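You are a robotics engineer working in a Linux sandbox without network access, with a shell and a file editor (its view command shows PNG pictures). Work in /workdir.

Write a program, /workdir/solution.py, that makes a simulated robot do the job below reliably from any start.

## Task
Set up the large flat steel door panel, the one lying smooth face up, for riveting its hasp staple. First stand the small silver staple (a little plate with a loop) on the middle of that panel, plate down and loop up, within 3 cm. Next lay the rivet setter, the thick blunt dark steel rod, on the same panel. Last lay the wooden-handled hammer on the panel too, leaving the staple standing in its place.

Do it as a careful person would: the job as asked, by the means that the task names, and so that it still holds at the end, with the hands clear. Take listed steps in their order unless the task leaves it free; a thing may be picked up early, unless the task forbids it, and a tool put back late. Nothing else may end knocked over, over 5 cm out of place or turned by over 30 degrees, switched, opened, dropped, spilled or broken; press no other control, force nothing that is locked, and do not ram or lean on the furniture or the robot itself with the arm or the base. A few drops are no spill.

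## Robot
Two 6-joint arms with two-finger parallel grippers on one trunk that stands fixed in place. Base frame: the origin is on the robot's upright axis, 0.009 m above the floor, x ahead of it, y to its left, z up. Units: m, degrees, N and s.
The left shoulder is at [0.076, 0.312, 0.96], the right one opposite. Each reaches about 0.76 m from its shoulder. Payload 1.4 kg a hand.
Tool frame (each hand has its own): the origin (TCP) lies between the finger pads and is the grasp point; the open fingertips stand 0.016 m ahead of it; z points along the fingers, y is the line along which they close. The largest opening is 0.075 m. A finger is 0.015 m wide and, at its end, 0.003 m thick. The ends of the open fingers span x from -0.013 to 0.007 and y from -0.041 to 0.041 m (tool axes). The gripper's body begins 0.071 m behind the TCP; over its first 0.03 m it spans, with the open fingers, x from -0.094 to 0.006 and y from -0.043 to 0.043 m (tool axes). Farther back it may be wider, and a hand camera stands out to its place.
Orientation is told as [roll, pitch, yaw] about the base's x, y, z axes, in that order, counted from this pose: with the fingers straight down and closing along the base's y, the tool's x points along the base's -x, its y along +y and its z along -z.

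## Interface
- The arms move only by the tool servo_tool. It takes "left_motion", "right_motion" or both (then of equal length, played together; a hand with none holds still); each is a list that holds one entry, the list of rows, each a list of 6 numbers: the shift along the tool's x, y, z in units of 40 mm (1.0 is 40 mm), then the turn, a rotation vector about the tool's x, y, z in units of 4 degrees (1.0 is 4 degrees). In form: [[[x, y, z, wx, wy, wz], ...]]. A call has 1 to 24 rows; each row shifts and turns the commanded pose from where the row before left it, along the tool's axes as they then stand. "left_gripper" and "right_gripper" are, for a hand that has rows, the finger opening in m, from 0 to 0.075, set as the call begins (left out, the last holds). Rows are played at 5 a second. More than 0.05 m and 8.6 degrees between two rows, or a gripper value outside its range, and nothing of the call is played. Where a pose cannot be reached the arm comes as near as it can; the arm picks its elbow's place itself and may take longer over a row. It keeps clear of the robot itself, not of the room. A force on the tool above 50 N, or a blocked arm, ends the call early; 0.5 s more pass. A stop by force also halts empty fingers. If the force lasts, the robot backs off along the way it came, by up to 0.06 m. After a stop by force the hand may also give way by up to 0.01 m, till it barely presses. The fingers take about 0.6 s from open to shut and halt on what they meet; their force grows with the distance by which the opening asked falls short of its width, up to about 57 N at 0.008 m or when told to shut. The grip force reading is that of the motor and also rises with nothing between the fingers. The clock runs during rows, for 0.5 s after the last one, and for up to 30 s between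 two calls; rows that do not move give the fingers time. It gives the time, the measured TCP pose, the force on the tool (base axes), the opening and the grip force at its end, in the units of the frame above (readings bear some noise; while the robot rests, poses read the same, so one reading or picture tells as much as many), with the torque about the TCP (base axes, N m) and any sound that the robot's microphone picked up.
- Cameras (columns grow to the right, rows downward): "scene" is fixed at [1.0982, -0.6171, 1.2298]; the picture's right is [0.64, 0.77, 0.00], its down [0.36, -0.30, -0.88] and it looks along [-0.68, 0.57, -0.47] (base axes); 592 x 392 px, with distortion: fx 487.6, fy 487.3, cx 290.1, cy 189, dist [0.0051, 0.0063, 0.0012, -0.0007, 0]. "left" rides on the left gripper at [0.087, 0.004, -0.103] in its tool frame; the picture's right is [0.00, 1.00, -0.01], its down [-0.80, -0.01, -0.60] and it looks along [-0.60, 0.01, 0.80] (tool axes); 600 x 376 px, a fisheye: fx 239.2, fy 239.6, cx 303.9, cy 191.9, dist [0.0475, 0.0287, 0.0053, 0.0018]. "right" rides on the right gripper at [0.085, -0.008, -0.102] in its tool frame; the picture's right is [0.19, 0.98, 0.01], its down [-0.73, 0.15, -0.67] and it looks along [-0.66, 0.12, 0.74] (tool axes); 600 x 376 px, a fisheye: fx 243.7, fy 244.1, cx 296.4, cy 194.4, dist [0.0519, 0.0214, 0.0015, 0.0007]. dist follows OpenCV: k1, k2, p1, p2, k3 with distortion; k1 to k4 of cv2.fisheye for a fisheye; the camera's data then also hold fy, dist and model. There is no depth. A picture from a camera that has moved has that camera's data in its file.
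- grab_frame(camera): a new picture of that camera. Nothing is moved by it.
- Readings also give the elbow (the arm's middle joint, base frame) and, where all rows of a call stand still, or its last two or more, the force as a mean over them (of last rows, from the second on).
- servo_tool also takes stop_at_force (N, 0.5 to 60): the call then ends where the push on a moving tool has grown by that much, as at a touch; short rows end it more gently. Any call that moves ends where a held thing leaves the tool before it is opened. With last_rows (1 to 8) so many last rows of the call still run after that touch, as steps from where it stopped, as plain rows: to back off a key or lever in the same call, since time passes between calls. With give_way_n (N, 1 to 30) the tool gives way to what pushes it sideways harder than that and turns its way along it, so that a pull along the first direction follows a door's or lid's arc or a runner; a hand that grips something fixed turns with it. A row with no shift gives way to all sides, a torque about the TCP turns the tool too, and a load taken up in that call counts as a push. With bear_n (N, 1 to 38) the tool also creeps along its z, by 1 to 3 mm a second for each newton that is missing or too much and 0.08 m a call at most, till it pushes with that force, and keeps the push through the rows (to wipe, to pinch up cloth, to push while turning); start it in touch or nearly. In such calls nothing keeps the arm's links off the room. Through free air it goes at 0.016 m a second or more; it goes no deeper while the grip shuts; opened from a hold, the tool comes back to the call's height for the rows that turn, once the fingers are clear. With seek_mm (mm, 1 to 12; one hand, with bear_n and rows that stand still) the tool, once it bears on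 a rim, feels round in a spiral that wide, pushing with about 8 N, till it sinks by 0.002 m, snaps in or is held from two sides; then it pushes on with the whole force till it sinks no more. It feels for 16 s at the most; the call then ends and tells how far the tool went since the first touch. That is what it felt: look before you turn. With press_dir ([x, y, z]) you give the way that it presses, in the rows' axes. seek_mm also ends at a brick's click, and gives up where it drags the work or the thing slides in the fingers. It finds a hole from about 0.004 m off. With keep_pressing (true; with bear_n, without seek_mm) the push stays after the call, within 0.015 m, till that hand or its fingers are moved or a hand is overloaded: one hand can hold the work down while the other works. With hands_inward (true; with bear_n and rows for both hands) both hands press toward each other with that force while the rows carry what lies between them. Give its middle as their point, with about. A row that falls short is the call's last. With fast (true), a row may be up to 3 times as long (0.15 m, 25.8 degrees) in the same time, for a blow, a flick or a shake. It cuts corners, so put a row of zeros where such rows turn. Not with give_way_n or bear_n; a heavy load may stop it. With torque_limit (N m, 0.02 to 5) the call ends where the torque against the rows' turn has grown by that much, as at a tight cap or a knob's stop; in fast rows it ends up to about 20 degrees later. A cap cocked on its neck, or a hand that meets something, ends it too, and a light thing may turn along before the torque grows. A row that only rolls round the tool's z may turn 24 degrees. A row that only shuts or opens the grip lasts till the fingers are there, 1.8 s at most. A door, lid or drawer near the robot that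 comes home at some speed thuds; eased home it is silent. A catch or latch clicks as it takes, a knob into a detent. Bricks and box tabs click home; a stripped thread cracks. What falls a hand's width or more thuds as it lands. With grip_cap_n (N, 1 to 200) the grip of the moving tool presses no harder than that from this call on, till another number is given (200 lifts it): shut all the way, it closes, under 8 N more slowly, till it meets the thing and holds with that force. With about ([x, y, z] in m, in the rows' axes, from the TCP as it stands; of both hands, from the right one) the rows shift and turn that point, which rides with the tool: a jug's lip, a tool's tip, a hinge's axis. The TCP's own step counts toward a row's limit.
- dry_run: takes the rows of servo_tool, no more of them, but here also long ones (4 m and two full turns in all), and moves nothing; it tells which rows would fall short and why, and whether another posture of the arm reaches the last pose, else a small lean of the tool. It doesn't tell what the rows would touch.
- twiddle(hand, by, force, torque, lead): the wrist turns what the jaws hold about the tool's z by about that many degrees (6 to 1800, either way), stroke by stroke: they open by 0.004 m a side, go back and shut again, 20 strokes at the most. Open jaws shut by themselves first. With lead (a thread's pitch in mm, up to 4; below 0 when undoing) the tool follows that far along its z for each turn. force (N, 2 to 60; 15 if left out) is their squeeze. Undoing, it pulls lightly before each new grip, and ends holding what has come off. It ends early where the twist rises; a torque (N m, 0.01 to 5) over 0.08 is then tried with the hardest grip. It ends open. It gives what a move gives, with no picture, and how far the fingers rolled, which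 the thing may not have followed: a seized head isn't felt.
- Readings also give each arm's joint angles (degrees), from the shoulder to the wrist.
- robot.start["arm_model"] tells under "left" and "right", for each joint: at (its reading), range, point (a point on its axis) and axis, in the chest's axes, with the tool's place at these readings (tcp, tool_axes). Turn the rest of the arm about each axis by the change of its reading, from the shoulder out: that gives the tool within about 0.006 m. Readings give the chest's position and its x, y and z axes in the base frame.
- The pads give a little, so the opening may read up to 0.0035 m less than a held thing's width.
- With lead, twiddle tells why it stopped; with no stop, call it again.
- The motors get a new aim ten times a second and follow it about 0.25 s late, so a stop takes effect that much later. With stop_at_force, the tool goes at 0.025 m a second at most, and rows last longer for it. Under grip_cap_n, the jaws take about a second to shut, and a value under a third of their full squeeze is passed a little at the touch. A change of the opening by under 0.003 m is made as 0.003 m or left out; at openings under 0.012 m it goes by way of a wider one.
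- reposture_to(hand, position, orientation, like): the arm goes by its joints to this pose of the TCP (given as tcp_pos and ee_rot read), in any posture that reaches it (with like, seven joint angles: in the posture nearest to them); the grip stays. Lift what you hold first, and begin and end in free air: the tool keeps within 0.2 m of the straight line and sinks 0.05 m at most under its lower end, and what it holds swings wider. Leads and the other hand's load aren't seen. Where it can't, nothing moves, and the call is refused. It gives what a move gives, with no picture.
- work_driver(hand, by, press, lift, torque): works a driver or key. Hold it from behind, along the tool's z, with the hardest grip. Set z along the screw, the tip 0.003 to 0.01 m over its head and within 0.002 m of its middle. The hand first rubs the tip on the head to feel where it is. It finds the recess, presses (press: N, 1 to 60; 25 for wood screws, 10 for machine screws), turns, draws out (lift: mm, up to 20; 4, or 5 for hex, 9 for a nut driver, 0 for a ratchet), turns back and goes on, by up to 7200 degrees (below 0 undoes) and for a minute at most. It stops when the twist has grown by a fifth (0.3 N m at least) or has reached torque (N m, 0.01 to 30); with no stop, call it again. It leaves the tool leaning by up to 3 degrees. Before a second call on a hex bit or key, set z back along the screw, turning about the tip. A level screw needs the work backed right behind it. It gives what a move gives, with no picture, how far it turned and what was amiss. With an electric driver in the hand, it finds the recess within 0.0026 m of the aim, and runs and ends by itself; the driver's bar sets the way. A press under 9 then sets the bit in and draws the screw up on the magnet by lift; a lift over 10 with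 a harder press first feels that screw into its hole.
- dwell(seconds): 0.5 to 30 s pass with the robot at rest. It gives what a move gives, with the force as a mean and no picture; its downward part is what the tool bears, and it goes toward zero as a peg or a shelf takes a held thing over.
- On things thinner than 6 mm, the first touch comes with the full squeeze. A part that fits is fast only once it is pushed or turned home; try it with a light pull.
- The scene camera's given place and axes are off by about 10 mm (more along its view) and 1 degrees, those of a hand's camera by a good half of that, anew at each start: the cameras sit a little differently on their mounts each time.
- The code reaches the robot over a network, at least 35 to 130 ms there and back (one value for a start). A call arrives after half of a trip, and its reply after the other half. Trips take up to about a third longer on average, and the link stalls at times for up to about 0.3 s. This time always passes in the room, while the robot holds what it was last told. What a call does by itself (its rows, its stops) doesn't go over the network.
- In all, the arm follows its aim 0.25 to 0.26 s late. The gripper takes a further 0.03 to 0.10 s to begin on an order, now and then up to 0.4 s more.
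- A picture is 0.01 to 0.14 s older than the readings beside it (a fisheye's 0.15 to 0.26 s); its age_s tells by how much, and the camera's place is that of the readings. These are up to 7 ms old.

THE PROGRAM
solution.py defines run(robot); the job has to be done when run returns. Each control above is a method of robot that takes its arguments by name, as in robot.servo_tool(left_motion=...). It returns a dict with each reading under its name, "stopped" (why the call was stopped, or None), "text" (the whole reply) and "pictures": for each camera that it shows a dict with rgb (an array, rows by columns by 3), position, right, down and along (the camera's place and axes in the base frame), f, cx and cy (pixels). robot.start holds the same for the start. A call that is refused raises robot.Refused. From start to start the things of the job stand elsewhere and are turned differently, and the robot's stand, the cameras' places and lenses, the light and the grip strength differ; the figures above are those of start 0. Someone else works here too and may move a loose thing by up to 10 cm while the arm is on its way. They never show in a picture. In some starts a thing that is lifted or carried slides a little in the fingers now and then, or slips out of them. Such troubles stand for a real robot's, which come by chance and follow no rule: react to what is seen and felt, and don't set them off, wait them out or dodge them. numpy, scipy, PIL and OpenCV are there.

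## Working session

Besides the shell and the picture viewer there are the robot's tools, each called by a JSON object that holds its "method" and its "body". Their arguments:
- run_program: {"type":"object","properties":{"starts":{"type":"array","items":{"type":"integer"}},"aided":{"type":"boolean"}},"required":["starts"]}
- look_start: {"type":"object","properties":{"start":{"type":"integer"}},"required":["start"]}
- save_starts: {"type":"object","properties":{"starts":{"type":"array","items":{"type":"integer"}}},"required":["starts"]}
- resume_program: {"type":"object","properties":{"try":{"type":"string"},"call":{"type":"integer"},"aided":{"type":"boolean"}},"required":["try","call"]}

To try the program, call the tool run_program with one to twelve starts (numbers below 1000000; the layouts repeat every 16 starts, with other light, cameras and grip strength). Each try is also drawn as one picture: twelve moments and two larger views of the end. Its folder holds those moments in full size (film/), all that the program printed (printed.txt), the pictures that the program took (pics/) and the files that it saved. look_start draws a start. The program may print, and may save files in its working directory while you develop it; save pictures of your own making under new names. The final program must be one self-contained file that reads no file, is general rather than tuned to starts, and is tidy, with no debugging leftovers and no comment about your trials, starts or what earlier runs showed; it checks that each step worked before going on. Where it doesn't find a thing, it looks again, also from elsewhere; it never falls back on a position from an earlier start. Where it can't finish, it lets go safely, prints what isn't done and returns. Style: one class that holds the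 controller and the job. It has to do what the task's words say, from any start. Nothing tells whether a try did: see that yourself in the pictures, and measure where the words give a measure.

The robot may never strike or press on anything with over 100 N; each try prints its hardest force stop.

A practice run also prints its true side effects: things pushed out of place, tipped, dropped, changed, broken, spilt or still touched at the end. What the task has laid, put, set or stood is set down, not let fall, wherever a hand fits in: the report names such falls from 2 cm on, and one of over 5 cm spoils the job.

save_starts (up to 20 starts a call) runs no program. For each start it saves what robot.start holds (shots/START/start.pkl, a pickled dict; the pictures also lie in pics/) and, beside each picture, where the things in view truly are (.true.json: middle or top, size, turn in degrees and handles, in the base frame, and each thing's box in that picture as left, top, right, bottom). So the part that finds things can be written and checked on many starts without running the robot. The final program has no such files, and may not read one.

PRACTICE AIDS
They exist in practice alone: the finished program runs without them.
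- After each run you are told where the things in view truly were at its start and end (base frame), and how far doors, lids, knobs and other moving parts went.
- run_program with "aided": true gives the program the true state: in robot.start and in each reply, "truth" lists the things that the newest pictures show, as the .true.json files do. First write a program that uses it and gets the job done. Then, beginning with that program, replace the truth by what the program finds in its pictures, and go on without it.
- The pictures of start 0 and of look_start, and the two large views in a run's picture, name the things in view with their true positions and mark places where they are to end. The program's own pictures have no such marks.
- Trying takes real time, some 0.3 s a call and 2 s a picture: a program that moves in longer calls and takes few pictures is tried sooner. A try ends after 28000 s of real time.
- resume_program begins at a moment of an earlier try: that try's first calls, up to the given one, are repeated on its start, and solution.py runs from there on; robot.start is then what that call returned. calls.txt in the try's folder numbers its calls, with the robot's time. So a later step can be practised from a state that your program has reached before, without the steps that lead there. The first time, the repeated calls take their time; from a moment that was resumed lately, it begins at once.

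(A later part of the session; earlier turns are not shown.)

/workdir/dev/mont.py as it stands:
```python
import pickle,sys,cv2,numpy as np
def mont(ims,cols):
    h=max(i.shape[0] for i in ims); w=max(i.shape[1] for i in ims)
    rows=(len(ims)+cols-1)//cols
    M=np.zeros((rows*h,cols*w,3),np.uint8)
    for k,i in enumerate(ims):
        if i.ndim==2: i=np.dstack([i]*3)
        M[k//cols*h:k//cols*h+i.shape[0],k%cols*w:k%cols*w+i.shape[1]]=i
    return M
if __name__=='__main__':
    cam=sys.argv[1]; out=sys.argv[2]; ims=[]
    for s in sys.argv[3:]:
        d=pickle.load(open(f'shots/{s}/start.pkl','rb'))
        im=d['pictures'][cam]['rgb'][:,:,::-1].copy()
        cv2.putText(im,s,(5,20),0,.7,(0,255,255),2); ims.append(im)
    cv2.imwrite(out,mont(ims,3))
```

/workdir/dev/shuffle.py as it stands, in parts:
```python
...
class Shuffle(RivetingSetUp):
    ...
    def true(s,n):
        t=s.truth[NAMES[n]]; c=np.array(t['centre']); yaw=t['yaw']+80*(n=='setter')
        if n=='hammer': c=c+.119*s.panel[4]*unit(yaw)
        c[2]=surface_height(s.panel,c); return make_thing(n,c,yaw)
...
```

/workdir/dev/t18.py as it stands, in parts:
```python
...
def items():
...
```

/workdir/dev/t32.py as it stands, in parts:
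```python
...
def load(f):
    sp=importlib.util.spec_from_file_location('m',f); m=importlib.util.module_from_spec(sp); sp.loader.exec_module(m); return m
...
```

View /workdir/dev/a.png

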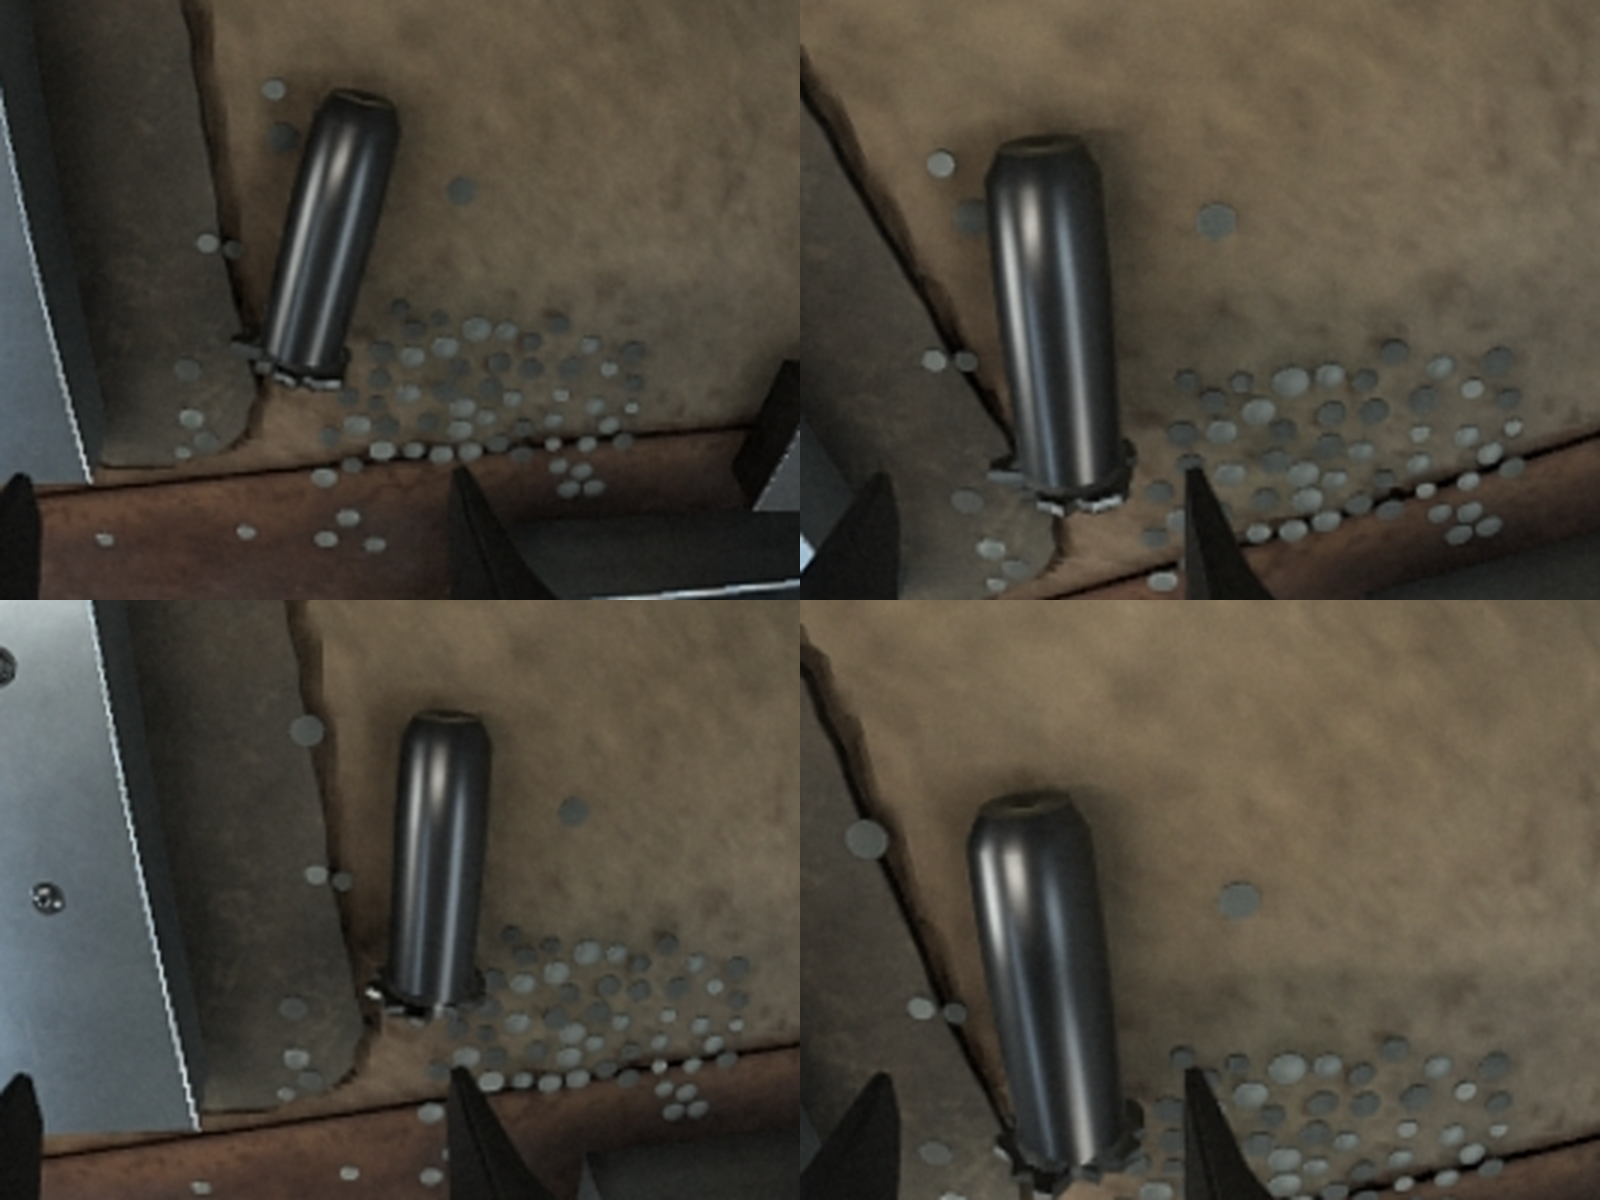

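```bash
cd /workdir; cat dev/truth.py | head -40; ls shots/13 shots/13/pics; python3 - <<'E'
import json,glob
for f in glob.glob('/workdir/shots/13/**/*.true.json',recursive=True):
    d=json.load(open(f)); print(f,str(d)[:600])
E
```

```text
import json,pickle,glob,sys,os
def truth(s):
    T={}
    for c in ('scene','left','right'):
        f=f'/workdir/shots/{s}/pics/000_{c}.true.json'
        if os.path.exists(f):
            for t in json.load(open(f))['things']:
                d=T.setdefault(t['name'],{})
                for k,v in t.items():
                    if k!='box': d.setdefault(k,v)
                d['box_'+c]=t.get('box')
    return T
if __name__=='__main__':
  for s in sys.argv[1:]:
    d=pickle.load(open(f'shots/{s}/start.pkl','rb'))
    print('==',s,d['left_tcp_pos'],d['right_tcp_pos'],d['pictures']['scene']['position'])
    for n,t in sorted(truth(s).items()):
        if 'disc' in n: continue
        print('  ',n[:14],*[v for k,v in t.items() if k!='name' and not k.startswith('box')])
shots/13:
pics
start.pkl

shots/13/pics:
000_left.json
000_left.png
000_left.true.json
000_right.json
000_right.png
000_right.true.json
000_scene.json
000_scene.png
000_scene.true.json
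/workdir/shots/13/pics/000_scene.true.json {'time_s': 0.0, 'things': [{'name': 'hasp staple', 'centre': [0.507, 0.421, 0.746], 'size': [0.028, 0.021, 0.02], 'yaw': -39.0, 'tilt': 0, 'foot_top_z': [0.735, 0.756], 'box': [271, 334, 299, 357]}, {'name': 'steel cabinet door panel', 'centre': [0.524, 0.047, 0.751], 'size': [0.498, 0.298, 0.03], 'yaw': -85.0, 'tilt': 0, 'foot_top_z': [0.735, 0.766], 'box': [173, 170, 386, 302]}, {'name': 'rivet snap', 'centre': [0.563, 0.366, 0.749], 'size': [0.034, 0.032, 0.083], 'yaw': -87.0, 'tilt': 87, 'foot_top_z': [0.726, 0.773], 'box': [202, 302, 270, 331]}, {'name': 'ball-pein hammer', 'centre': [0.5
/workdir/shots/13/pics/000_right.true.json {'time_s': 0.0, 'things': [{'name': 'hasp staple', 'centre': [0.507, 0.421, 0.746], 'size': [0.028, 0.021, 0.02], 'yaw': -39.0, 'tilt': 0, 'foot_top_z': [0.735, 0.756], 'box': [519, 204, 532, 216]}, {'name': 'steel cabinet door panel', 'centre': [0.524, 0.047, 0.751], 'size': [0.498, 0.298, 0.03], 'yaw': -85.0, 'tilt': 0, 'foot_top_z': [0.735, 0.766], 'box': [189, 137, 526, 273]}, {'name': 'rivet snap', 'centre': [0.563, 0.366, 0.749], 'size': [0.034, 0.032, 0.083], 'yaw': -87.0, 'tilt': 87, 'foot_top_z': [0.726, 0.773], 'box': [480, 215, 512, 252]}, {'name': 'ball-pein hammer', 'centre': [0.5
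/workdir/shots/13/pics/000_left.true.json {'time_s': 0.0, 'things': [{'name': 'hasp staple', 'centre': [0.507, 0.421, 0.746], 'size': [0.028, 0.021, 0.02], 'yaw': -39.0, 'tilt': 0, 'foot_top_z': [0.735, 0.756], 'box': [282, 227, 298, 241]}, {'name': 'steel cabinet door panel', 'centre': [0.524, 0.047, 0.751], 'size': [0.498, 0.298, 0.03], 'yaw': -85.0, 'tilt': 0, 'foot_top_z': [0.735, 0.766], 'box': [38, 184, 216, 299]}, {'name': 'rivet snap', 'centre': [0.563, 0.366, 0.749], 'size': [0.034, 0.032, 0.083], 'yaw': -87.0, 'tilt': 87, 'foot_top_z': [0.726, 0.773], 'box': [261, 241, 278, 274]}, {'name': 'ball-pein hammer', 'centre': [0.50
```

```bash
cd /workdir; python3 - <<'E'
import json,glob,numpy as np
for s in list(range(16))+[29,19,109]:
    T={}
    for c in ('scene','left','right'):
        for t in json.load(open(f'/workdir/shots/{s}/pics/000_{c}.true.json'))['things']:
            T[t['name'],tuple(t.get('centre',[0]))]=t
    if s==13: print([k[0] for k in T])
    se=[t for k,t in T.items() if k[0]=='rivet snap']
    if not se: print(s,'no setter'); continue
    o=np.array(se[0]['centre'])
    print(s,o[:2],[(np.round((np.array(t['centre'])-o)[:2]*1000).astype(int).tolist()) for k,t in T.items() if 'disc' in k[0]])
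E
```

```text
0 [0.577 0.331] []
1 [0.555 0.342] [[-10, 34], [40, -25], [5, 46], [15, 35], [46, 23], [33, 53], [47, 34], [41, 44], [83, -41], [32, 63], [57, 24], [83, -32]]
2 [0.516 0.398] []
3 [0.503 0.378] []
4 [0.494 0.331] [[-19, 33], [43, -16], [64, -8], [44, 26], [45, 37], [94, -43], [56, 27], [94, -27], [85, -6], [60, 39], [89, 3], [100, -17]]
5 [0.604 0.307] []
6 [0.665 0.319] []
7 [0.531 0.375] [[29, 115], [30, 98], [30, 67], [31, 56], [41, 94], [44, 80], [43, 68], [40, 48], [48, 55], [46, 37]]
8 [0.597 0.267] []
9 [0.568 0.276] []
10 [0.541 0.351] []Traceback (most recent call last):
  File "<stdin>", line 5, in <module>
FileNotFoundError: [Errno 2] No such file or directory: '/workdir/shots/11/pics/000_scene.true.json'
```

```bash
cd /workdir; python3 - <<'E'
import json,glob,numpy as np,os
for l in range(16):
  for s in sorted(int(x) for x in os.listdir('shots') if x.isdigit() and int(x)%16==l):
    T={}
    for f in glob.glob(f'/workdir/shots/{s}/pics/000_*.true.json'):
        for t in json.load(open(f))['things']:
            T[t['name'],tuple(t.get('centre',[0]))]=t
    if s==1: print([(k[0],t['size']) for k,t in T.items()])
    se=[t for k,t in T.items() if k[0]=='rivet snap']
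    if not se: print(l,s,'no setter'); continue
    o=np.array(se[0]['centre'])
    print(l,s,o[:2],[(np.round((np.array(t['centre'])-o)[:2]*1000).astype(int).tolist()) for k,t in T.items() if 'disc' in k[0]][:5])
E
```

```text
0 0 [0.577 0.331] []
0 16 no setter
0 112 [0.577 0.332] []
[('hasp staple', [0.028, 0.021, 0.02]), ('steel cabinet door panel', [0.502, 0.301, 0.031]), ('rivet snap', [0.034, 0.032, 0.083]), ('ball-pein hammer', [0.273, 0.094, 0.028]), ('punched disc', [0.009, 0.009, 0.001]), ('old punched disc', [0.008, 0.008, 0.001]), ('punched disc', [0.009, 0.009, 0.001]), ('punched disc', [0.007, 0.007, 0.001]), ('old punched disc', [0.008, 0.008, 0.001]), ('punched disc', [0.009, 0.009, 0.001]), ('punched disc', [0.008, 0.008, 0.001]), ('punched disc', [0.009, 0.009, 0.001]), ('punched disc', [0.007, 0.007, 0.001]), ('punched disc', [0.008, 0.008, 0.001]), ('old punched disc', [0.008, 0.008, 0.001]), ('old punched disc', [0.009, 0.009, 0.001])]
1 1 [0.555 0.342] [[-10, 34], [40, -25], [5, 46], [15, 35], [46, 23]]
1 17 [0.555 0.342] []
1 113 [0.555 0.342] [[60, -21], [83, -41], [66, 14], [83, -32], [82, 0]]
2 2 [0.516 0.398] []
2 18 [0.516 0.399] []
2 114 [0.516 0.398] [[41, -19], [31, 28], [33, 54], [46, 35], [41, 45]]
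3 3 [0.503 0.378] []
3 19 [0.503 0.378] [[43, -41], [86, -24], [100, -37], [163, -90], [144, 17]]
3 115 [0.503 0.378] [[144, 17], [145, 38]]
4 4 [0.494 0.331] [[-19, 33], [43, -16], [64, -8], [44, 26], [45, 37]]
4 20 [0.494 0.331] [[30, 55], [39, 47], [56, 27], [60, 39], [57, 51]]
4 100 [0.494 0.331] []
4 116 [0.494 0.331] []
5 5 [0.604 0.307] []
5 21 [0.604 0.307] []
5 101 [0.604 0.307] []
5 117 no setter
6 6 [0.665 0.319] []
6 22 [0.665 0.319] []
6 102 [0.665 0.319] [[69, 40], [86, 35], [84, 65], [98, 61], [140, 28]]
6 118 [0.665 0.32 ] []
7 7 [0.531 0.375] [[29, 115], [30, 98], [30, 67], [31, 56], [41, 94]]
7 23 [0.531 0.375] []
7 103 [0.531 0.375] [[49, -24], [49, -12], [67, -35], [30, 43], [45, 26]]
7 119 [0.531 0.375] []
8 8 [0.597 0.267] []
8 24 [0.597 0.267] []
8 104 [0.597 0.267] [[28, 65], [62, 117], [48, 84]]
9 9 [0.568 0.276] []
9 25 [0.568 0.276] []
9 105 [0.568 0.276] [[5, 29], [46, 82], [28, 31], [25, 17], [48, 62]]
10 10 [0.541 0.351] []
10 26 [0.541 0.351] [[157, 18]]
10 42 [0.541 0.351] []
10 58 [0.541 0.351] []
10 106 [0.541 0.352] []
11 11 no setter
11 27 [0.537 0.338] [[-17, 27], [16, 23], [7, 52], [18, 44], [31, 29]]
11 43 [0.536 0.339] [[-16, 26], [17, 23], [8, 52], [18, 43], [51, 24]]
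11 59 [0.536 0.339] []
11 107 no setter
12 12 [0.532 0.37 ] []
12 28 [0.532 0.37 ] []
12 108 [0.532 0.37 ] []
13 13 [0.563 0.366] [[-13, 38], [28, 80], [35, 110], [34, 93], [33, 63]]
13 29 [0.563 0.366] []
13 109 [0.563 0.366] []
14 14 [0.493 0.347] [[49, -26], [70, -40], [46, 22], [47, 32], [65, 13]]
14 30 [0.493 0.347] [[36, 108], [35, 91], [46, 87], [33, 61], [61, 102]]
14 110 [0.493 0.347] [[70, -40], [47, 32], [34, 51], [42, 43], [65, 13]]
15 15 [0.563 0.359] []
15 31 [0.563 0.359] []
15 111 [0.563 0.359] []
```

```bash
cd /workdir; cat > dev/sum.sh <<'E'
#!/bin/bash
# sum.sh RUN : short digest of traces
for d in /workdir/runs/$1_start*; do
  echo "== $(basename $d) layout $(( ${d##*start} % 16 )) end $(tail -1 $d/calls.txt | cut -d' ' -f1-2) $(cat $d/printed.txt | grep -i 'not done')"
  grep -E "NOT TAKEN|LOST|!!|ASTRAY|PUT BACK" $d/trace.txt | cut -c1-130
  grep LOCATED $d/trace.txt | tail -3 | sed -E 's/ +/ /g; s/LOCATED //; s/\[.*\] yaw [-0-9]+//' | tr '\n' ';'; echo
done
E
chmod +x dev/sum.sh; dev/sum.sh 025
```

```text
== 025_start245 layout 5 end 159 241.6 
  65.3       NOT TAKEN off [ 2.3 -0.4 45.2  0.1  0.5  0.1] lag [ 2.2 -0.1 -3.6] w 0.026 load 0.0 F 4
 222.2 staple  L 0.75 IN PLACE mid 0.005 margin 0.145; 230.2 setter  L 0.65 IN PLACE mid 0.179 margin 0.082; 237.6 hammer  L 0.51 IN PLACE mid 0.131 margin 0.033;
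== 025_start248 layout 8 end 138 229.8 
 210.3 staple  L 0.79 IN PLACE mid 0.002 margin 0.150; 218.2 setter  L 0.58 IN PLACE mid 0.187 margin 0.082; 225.6 hammer  L 0.50 IN PLACE mid 0.141 margin 0.039;
== 025_start249 layout 9 end 137 219.0 
 200.0 staple  L 0.62 IN PLACE mid 0.003 margin 0.145; 207.9 setter  L 0.66 IN PLACE mid 0.180 margin 0.072; 215.1 hammer  L 0.60 IN PLACE mid 0.202 margin 0.026;
== 025_start250 layout 10 end 133 204.4 
 122.2 !! stopped in row 3 (left hand): the held thing left the tool; the commanded pose is now the measured one []
 122.2       LOST off [ 6.  -0.6 14.3 -0.5 -2.2  0.2] lag [0. 0. 0.] w 0.0 load 4.5 F 1
 190.1 staple  L 0.86 IN PLACE mid 0.001 margin 0.144; 192.4 setter  L 0.68 IN PLACE mid 0.149 margin 0.039; 199.9 hammer  L 0.38 IN PLACE mid 0.121 margin 0.039;
== 025_start251 layout 11 end 155 251.4 
  70.5       NOT TAKEN off [ 0.6  0.5 52.8 -0.6  0.1 -0. ] lag [0.8 0.7 6.4] w 0.0263 load 0.0 F 1
 231.6 staple  L 0.84 IN PLACE mid 0.007 margin 0.148; 239.6 setter  L 0.62 IN PLACE mid 0.180 margin 0.073; 247.0 hammer  L 0.47 IN PLACE mid 0.134 margin 0.036;
== 025_start252 layout 12 end 147 229.6 
  69.8       NOT TAKEN off [ 3.3  0.6 49.7  0.8  0.2  0.1] lag [3.5 0.7 5.5] w 0.0262 load 0.0 F 1
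 214.5 staple  L 0.84 IN PLACE mid 0.001 margin 0.132; 217.3 setter  L 0.65 IN PLACE mid 0.168 margin 0.068; 225.0 hammer  L 0.46 IN PLACE mid 0.123 margin 0.031;
== 025_start253 layout 13 end 177 259.3 
 118.9 !! stopped in row 3 (left hand): the held thing left the tool; the commanded pose is now the measured one []
 118.9       LOST off [ 7.8  3.2 11.9  0.3 -1.8 -0. ] lag [0. 0. 0.] w 0.0 load 5.3 F 2
 189.3 !! stopped in row 4 (right hand): the held thing left the tool; the commanded pose is now the measured one []
 189.3       LOST off [ 41.    1.6  40.2  -1.4 -10.1   1.4] lag [0. 0. 0.] w 0.0 load 8.1 F 1
 244.3 staple  L 0.88 IN PLACE mid 0.013 margin 0.122; 246.9 setter  L 0.63 IN PLACE mid 0.174 margin 0.050; 254.7 hammer  L 0.59 IN PLACE mid 0.171 margin 0.043;
== 025_start254 layout 14 end 140 213.7 
 198.9 staple  L 0.88 IN PLACE mid 0.005 margin 0.132; 201.6 setter  L 0.66 IN PLACE mid 0.163 margin 0.066; 209.3 hammer  L 0.64 IN PLACE mid 0.183 margin 0.033;
== 025_start255 layout 15 end 154 229.7 
 160.4 !! stopped in row 9 (right hand): the held thing left the tool; the commanded pose is now the measured one []
 160.4       LOST off [15.1 -2.5 25.2 -2.9 -4.2  2. ] lag [0. 0. 0.] w 0.0 load 3.9 F 1
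 215.3 staple  L 0.70 IN PLACE mid 0.002 margin 0.143; 217.9 setter  L 0.65 IN PLACE mid 0.182 margin 0.070; 225.3 hammer  L 0.49 IN PLACE mid 0.131 margin 0.025;
== 025_start260 layout 4 end 135 202.0 
 181.7 staple  L 0.54 IN PLACE mid 0.011 margin 0.127; 190.0 setter  L 0.68 IN PLACE mid 0.158 margin 0.071; 197.6 hammer  L 0.62 IN PLACE mid 0.179 margin 0.031;
== 025_start261 layout 5 end 151 235.3 
 215.3 staple  L 0.70 IN PLACE mid 0.003 margin 0.144; 223.4 setter  L 0.64 IN PLACE mid 0.180 margin 0.078; 231.0 hammer  L 0.51 IN PLACE mid 0.131 margin 0.030;
== 025_start262 layout 6 end 167 276.2 
  78.3       NOT TAKEN off [-0.8  0.1  0.  -0.2  0.2 -0.1] lag [-1.4 -0.5 -0.9] w 0.0 load 0.0 F 2
 247.2 staple  L 0.51 IN PLACE mid 0.010 margin 0.135; 255.6 setter  L 0.64 IN PLACE mid 0.179 margin 0.076; 271.9 hammer  L 0.37 IN PLACE mid 0.136 margin 0.029;
```

```bash
cd /workdir; sed -n '/ 6[0-9]\.[0-9]/,/ 95\./p' runs/025_start262/trace.txt | cut -c1-200 | head -40; echo; grep -A12 -B8 "^ 160.4 !!" runs/025_start255/trace.txt | cut -c1-200;  tail -25 runs/025_start262/trace.txt | cut -c1-220
```

```text
  61.8    look 13 left rehearse gain 45  panel [  0.646  -0.037   0.864 -84.828   1.128]
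  65.4    look 14 left st_close0 gain 46  panel [  0.646  -0.037   0.864 -84.887   1.128]
  65.4     seen 14 staple [0.483 0.266 0.832] yaw 82 L 0.86 | staple [0.604 0.283 0.832] yaw 0 L 0.35
  65.4 LOCATED staple [0.483 0.266 0.832] yaw 82 L 0.86  mid 0.345 margin -0.069
  65.4 PLAN staple left cost 3.1 rise 0.047 [  0.484   0.275   0.854   0.    -41.    -97.5  ] [  0.632  -0.025   0.886   0.    -51.    -29.61 ] gap 0.039
  71.4    look 15 left st_hover gain 68  panel [  0.645  -0.038   0.863 -84.969   1.13 ]
  71.4     shift [0.  4.2 0. ] shows True steep 0.70 staple [0.483 0.27  0.832] yaw 82 L 0.83
  74.3       settled4 off [-1.3  0.5 -2.3 -0.5  0.1  0.2] lag [-0.3 -0.6  3.2] w 0.0262 load 0.0 F 7
  75.5       settled3 off [ 0.9  0.8  2.3 -0.4  0.1  0.2] lag [0.6 0.2 5.4] w 0.0262 load 0.0 F 3
  76.7       settled2 off [ 0.5  0.6  0.8  0.1  0.2 -0.3] lag [1.2 0.9 6.1] w 0.0262 load 0.0 F 2
  78.3       NOT TAKEN off [-0.8  0.1  0.  -0.2  0.2 -0.1] lag [-1.4 -0.5 -0.9] w 0.0 load 0.0 F 2
  88.8    look 16 left st_close0 gain 48  panel [  0.646  -0.038   0.863 -84.989   1.129]
  88.8     seen 16 staple [0.539 0.294 0.831] yaw 82 L 0.74 | staple [0.443 0.168 0.831] yaw 98 L 0.44
  91.0    look 17 left st_close0 gain 46  panel [  0.646  -0.038   0.863 -84.966   1.129]
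  91.0     seen 17 staple [0.54  0.294 0.831] yaw 82 L 0.79 | staple [0.555 0.223 0.831] yaw 98 L 0.34
  91.0 LOCATED staple [0.54  0.294 0.831] yaw 82 L 0.79  mid 0.348 margin -0.092
  91.0 PLAN staple left cost 3.0 rise 0.047 [  0.539   0.286   0.854   0.    -35.     82.5  ] [  0.632  -0.025   0.886   0.    -50.    -29.628] gap 0.022
  97.1    look 18 left st_hover gain 0  panel [  0.646  -0.038   0.863 -84.966   1.129]
  97.1     shift [-0.6 -8.1  0. ] shows True steep 0.69 staple [0.539 0.285 0.831] yaw 82 L 0.91
  99.8       settled4 off [-0.8 -1.4 -1.1  0.4  0.  -0.2] lag [-1.2  1.8 -6.7] w 0.0259 load 0.0 F 7
 101.0       settled3 off [-1.1 -1.4 -0.5  0.   0.  -0.1] lag [-2.3  0.4 -7.3] w 0.0259 load 0.0 F 6
 103.3       settled2 off [-1.8  0.1 -0.5  0.  -0.  -0.2] lag [-2.1 -0.5 -2.5] w 0.0259 load 0.0 F 1
 104.9       TAKEN off [-1.3  0.   0.  -0.2 -0.1 -0.1] lag [ 0.5 -0.1  0.2] w 0.0013 load 0.0 F 8
 106.5       bear off [-1.8  0.1 -3.8  0.3 -0.1 -0.5] lag [-1.5 -0.1 -2.9] w 0.0013 load 0.8 F 3
 107.9       bear off [ 0.9  1.8 -3.   0.1  0.2  0.1] lag [-0.3  1.1 -5.5] w 0.0013 load 1.4 F 5
 109.4       bear off [ 1.2  3.4 -2.9 -0.3  0.1  0.5] lag [-1.7  2.6 -8.4] w 0.0013 load 1.9 F 3
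 110.8       bear off [ 3.4  3.7  0.7 -0.6 -0.8  0.9] lag [-1.6  3.3 -8. ] w 0.0013 load 1.8 F 5
 112.2       bear off [ 5.8  4.8  1.1 -0.8 -1.3  1.3] lag [ 0.2  5.1 -7.9] w 0.0013 load 1.7 F 4
 113.7       bear off [ 4.7  4.8 -1.6 -0.2 -1.2  0.8] lag [ -1.    5.6 -10.8] w 0.0013 load 1.9 F 6
 115.1       bear off [ 5.6  4.5  5.1 -1.1 -1.6  1.6] lag [-1.3  6.3 -6.7] w 0.0013 load 1.3 F 1
 116.5       bear off [ 4.7  3.2 12.2 -1.3 -1.8  1.4] lag [-0.4  5.   4.1] w 0.0013 load -0.0 F 7
 117.9       bear off [-1.2  3.3  0.7  0.2 -0.1  0.1] lag [-1.4  3.2  2.7] w 0.0013 load -0.1 F 7
 119.3       bear off [ 0.4  4.1  2.1  0.1 -0.4  0.2] lag [0.4 3.9 5.1] w 0.0013 load -0.3 F 9
 120.7       bear off [ 0.3  4.2  1.5 -0.3  0.1  0.8] lag [1.1 3.5 6.5] w 0.0013 load -0.4 F 19
 121.9       step off [-0.5  3.8  4.8 -0.3  0.4  0.8] lag [0.7 2.8 7.1] w 0.0013 load -0.4 F 3
 123.0       step off [ 0.9  0.7  0.6  0.  -0.4 -0.2] lag [0.2 3.2 2.7] w 0.0013 load 0.0 F 3
 124.0       step off [ 1.8  0.5  1.3  0.1 -0.6 -0.2] lag [1.  3.  6.5] w 0.0013 load 0.0 F 3
 125.0       step off [ 2.9 -0.3 -2.9  0.1 -1.1 -0.2] lag [2.1 2.2 5.4] w 0.0013 load 0.0 F 6
 126.0       step off [ 3.9 -0.9 -3.   0.  -1.5 -0.2] lag [3.1 1.6 8.4] w 0.0013 load 0.0 F 12
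 127.2       step off [ 5.5 -1.4 -2.8  0.2 -2.  -0.1] lag [ 1.5 -0.5  1.4] w 0.0013 load 0.0 F 10

 143.8 LOCATED hammer [ 0.643 -0.405  0.806] yaw 20 L 0.57  mid 0.417 margin -0.221
 143.8 PLAN hammer right cost 4.4 rise 0.056 [  0.607  -0.418   0.825   0.    -35.     20.   ] [  0.619  -0.156   0.857   0.    -35.    -25.483] gap 0.018
 148.0    look 21 right ha_hover gain 52  panel [  0.55    0.001   0.836 -85.321   1.134]
 148.0     shift [-1.  -5.4  0. ] shows True steep 0.61 hammer [ 0.641 -0.411  0.806] yaw 18 L 0.51
 151.1       settled4 off [ 0.   0.7 -0.5  0.3  0.  -0.1] lag [-1.9  2.  -9.1] w 0.0518 load 0.0 F 4
 154.0       settled3 off [ 0.9 -1.2  0.6  0.1  0.1  0.1] lag [ 0.9 -2.   5.1] w 0.0518 load 0.0 F 8
 156.1       settled2 off [ 0.   0.7 -1.6 -0.4 -0.1 -0. ] lag [ 1.3 -2.4  7.7] w 0.0518 load 0.0 F 1
 157.6       TAKEN off [-0.7  1.7  0.   0.2 -0.1 -0.1] lag [-0.8  1.   0.3] w 0.0221 load 0.0 F 4
 160.4 !! stopped in row 9 (right hand): the held thing left the tool; the commanded pose is now the measured one []
 160.4       LOST off [15.1 -2.5 25.2 -2.9 -4.2  2. ] lag [0. 0. 0.] w 0.0 load 3.9 F 1
 166.8    look 22 right ha_close0 gain 30  panel [  0.549   0.002   0.836 -85.393   1.134]
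 166.8     seen 22 hammer [ 0.638 -0.398  0.804] yaw 22 L 0.58 | hammer [ 0.623 -0.409  0.804] yaw 17 L 0.33
 166.8 LOCATED hammer [ 0.638 -0.398  0.804] yaw 22 L 0.58  mid 0.410 margin -0.221
 166.8 PLAN hammer right cost 4.4 rise 0.056 [  0.602  -0.413   0.824   0.    -35.     21.5  ] [  0.616  -0.103   0.856   0.    -35.     34.607] gap 0.018
 171.0    look 23 right ha_hover gain 52  panel [  0.55    0.001   0.836 -85.242   1.135]
 171.0     shift [-0.8 -5.2  0. ] shows True steep 0.60 hammer [ 0.635 -0.404  0.804] yaw 18 L 0.52
 174.1       settled4 off [-1.1  0.6 -2.8 -0.   0.4  0.1] lag [ -3.4   1.8 -12. ] w 0.0518 load 0.0 F 3
 177.2       settled3 off [ 0.9  0.1  1.9 -0.2 -0.3  0.1] lag [ 0.7 -2.3  7.5] w 0.0518 load 0.0 F 5
 178.3       settled2 off [ 1.4  0.3  1.9 -0.  -0.1 -0.1] lag [ 2.1 -2.2  9.5] w 0.0518 load 0.0 F 4
 179.8       TAKEN off [ 0.4  1.8  0.   0.7 -0.1 -0.3] lag [-1.   1.5 -0.6] w 0.0219 load 0.0 F 2
 184.2       bear off [ 6.7 -0.3  1.2 -0.8 -1.2  0.6] lag [-20.6   2.9 -44.7] w 0.0219 load 7.8 F 8
 232.8       step off [-0.3 -1.6  2.4 -0.3  0.1  0.1] lag [ 7.  -0.6  9.4] w 0.0259 load 0.0 F 8
 234.0       step off [-0.1 -2.1  2.5 -0.4  0.1  0.2] lag [ 0.2 -0.5  1.1] w 0.0259 load 0.0 F 1
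 239.8    look 27 right ha_close0 gain 52  panel [  0.646  -0.04    0.859 -85.056   1.134]
 239.8     seen 27 hammer [ 0.754 -0.122  0.859] yaw 35 L 0.33 | hammer [ 0.734 -0.138  0.859] yaw 34 L 0.32
 242.3    look 28 right ha_high0 gain 75  panel [  0.646  -0.039   0.859 -85.1     1.134]
 242.3     seen 28 hammer [ 0.756 -0.12   0.859] yaw 35 L 0.38 | hammer [ 0.74  -0.13   0.859] yaw 34 L 0.34
 244.9    look 29 right ha_close0 gain 52  panel [  0.646  -0.039   0.86  -85.055   1.134]
 244.9     seen 29 hammer [ 0.756 -0.121  0.86 ] yaw 35 L 0.36 | hammer [ 0.739 -0.13   0.86 ] yaw 33 L 0.32
 244.9 LOCATED hammer [ 0.756 -0.121  0.86 ] yaw 35 L 0.36 IN PLACE mid 0.134 margin 0.036
 247.2    look 30 right st_close0 gain 71  panel [  0.646  -0.04    0.86  -85.12    1.134]
 247.2     seen 30 staple [ 0.66  -0.035  0.86 ] yaw 158 L 0.51 | staple [ 0.755 -0.082  0.86 ] yaw 120 L 0.22
 247.2 LOCATED staple [ 0.66  -0.035  0.86 ] yaw 158 L 0.51 IN PLACE mid 0.010 margin 0.135
 255.6    look 31 left se_close0 gain 77  panel [  0.648  -0.04    0.86  -85.137   1.134]
 255.6     seen 31 setter [0.63  0.139 0.86 ] yaw 172 L 0.64 | setter [0.659 0.136 0.86 ] yaw 172 L 0.29
 255.6 LOCATED setter [0.63  0.139 0.86 ] yaw 172 L 0.64 IN PLACE mid 0.179 margin 0.076
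 263.5    look 32 right ha_close0 gain 48  panel [  0.647  -0.04    0.86  -85.109   1.134]
 263.5     seen 32 hammer [ 0.755 -0.123  0.86 ] yaw 35 L 0.35 | hammer [ 0.741 -0.133  0.86 ] yaw 33 L 0.33
 266.0    look 33 right ha_high0 gain 75  panel [  0.647  -0.039   0.86  -85.115   1.134]
 266.0     seen 33 hammer [ 0.752 -0.12   0.86 ] yaw 35 L 0.37 | hammer [ 0.742 -0.13   0.86 ] yaw 34 L 0.30
 268.5    look 34 right ha_close0 gain 53  panel [  0.647  -0.04    0.86  -85.077   1.134]
 268.5     seen 34 hammer [ 0.742 -0.134  0.86 ] yaw 32 L 0.35 | hammer [ 0.751 -0.115  0.86 ] yaw 38 L 0.31
 271.9    look 35 right ha_close35 gain 79  panel [  0.648  -0.041   0.86  -85.244   1.135]
 271.9     seen 35 hammer [ 0.755 -0.129  0.86 ] yaw 33 L 0.37 | hammer [ 0.732 -0.135  0.86 ] yaw 36 L 0.30
 271.9 LOCATED hammer [ 0.755 -0.129  0.86 ] yaw 33 L 0.37 IN PLACE mid 0.136 margin 0.029
 276.2 END cpu 31 pictures 36
```

```bash
cd /workdir; python3 dev/show.py 025_start262 32 33 025_start250 $(grep "ha_close" runs/025_start250/trace.txt | tail -1 | awk '{print $3}') 025_start252 $(grep "ha_close" runs/025_start252/trace.txt | tail -1 | awk '{print $3}')
```

```text
(no output)
```

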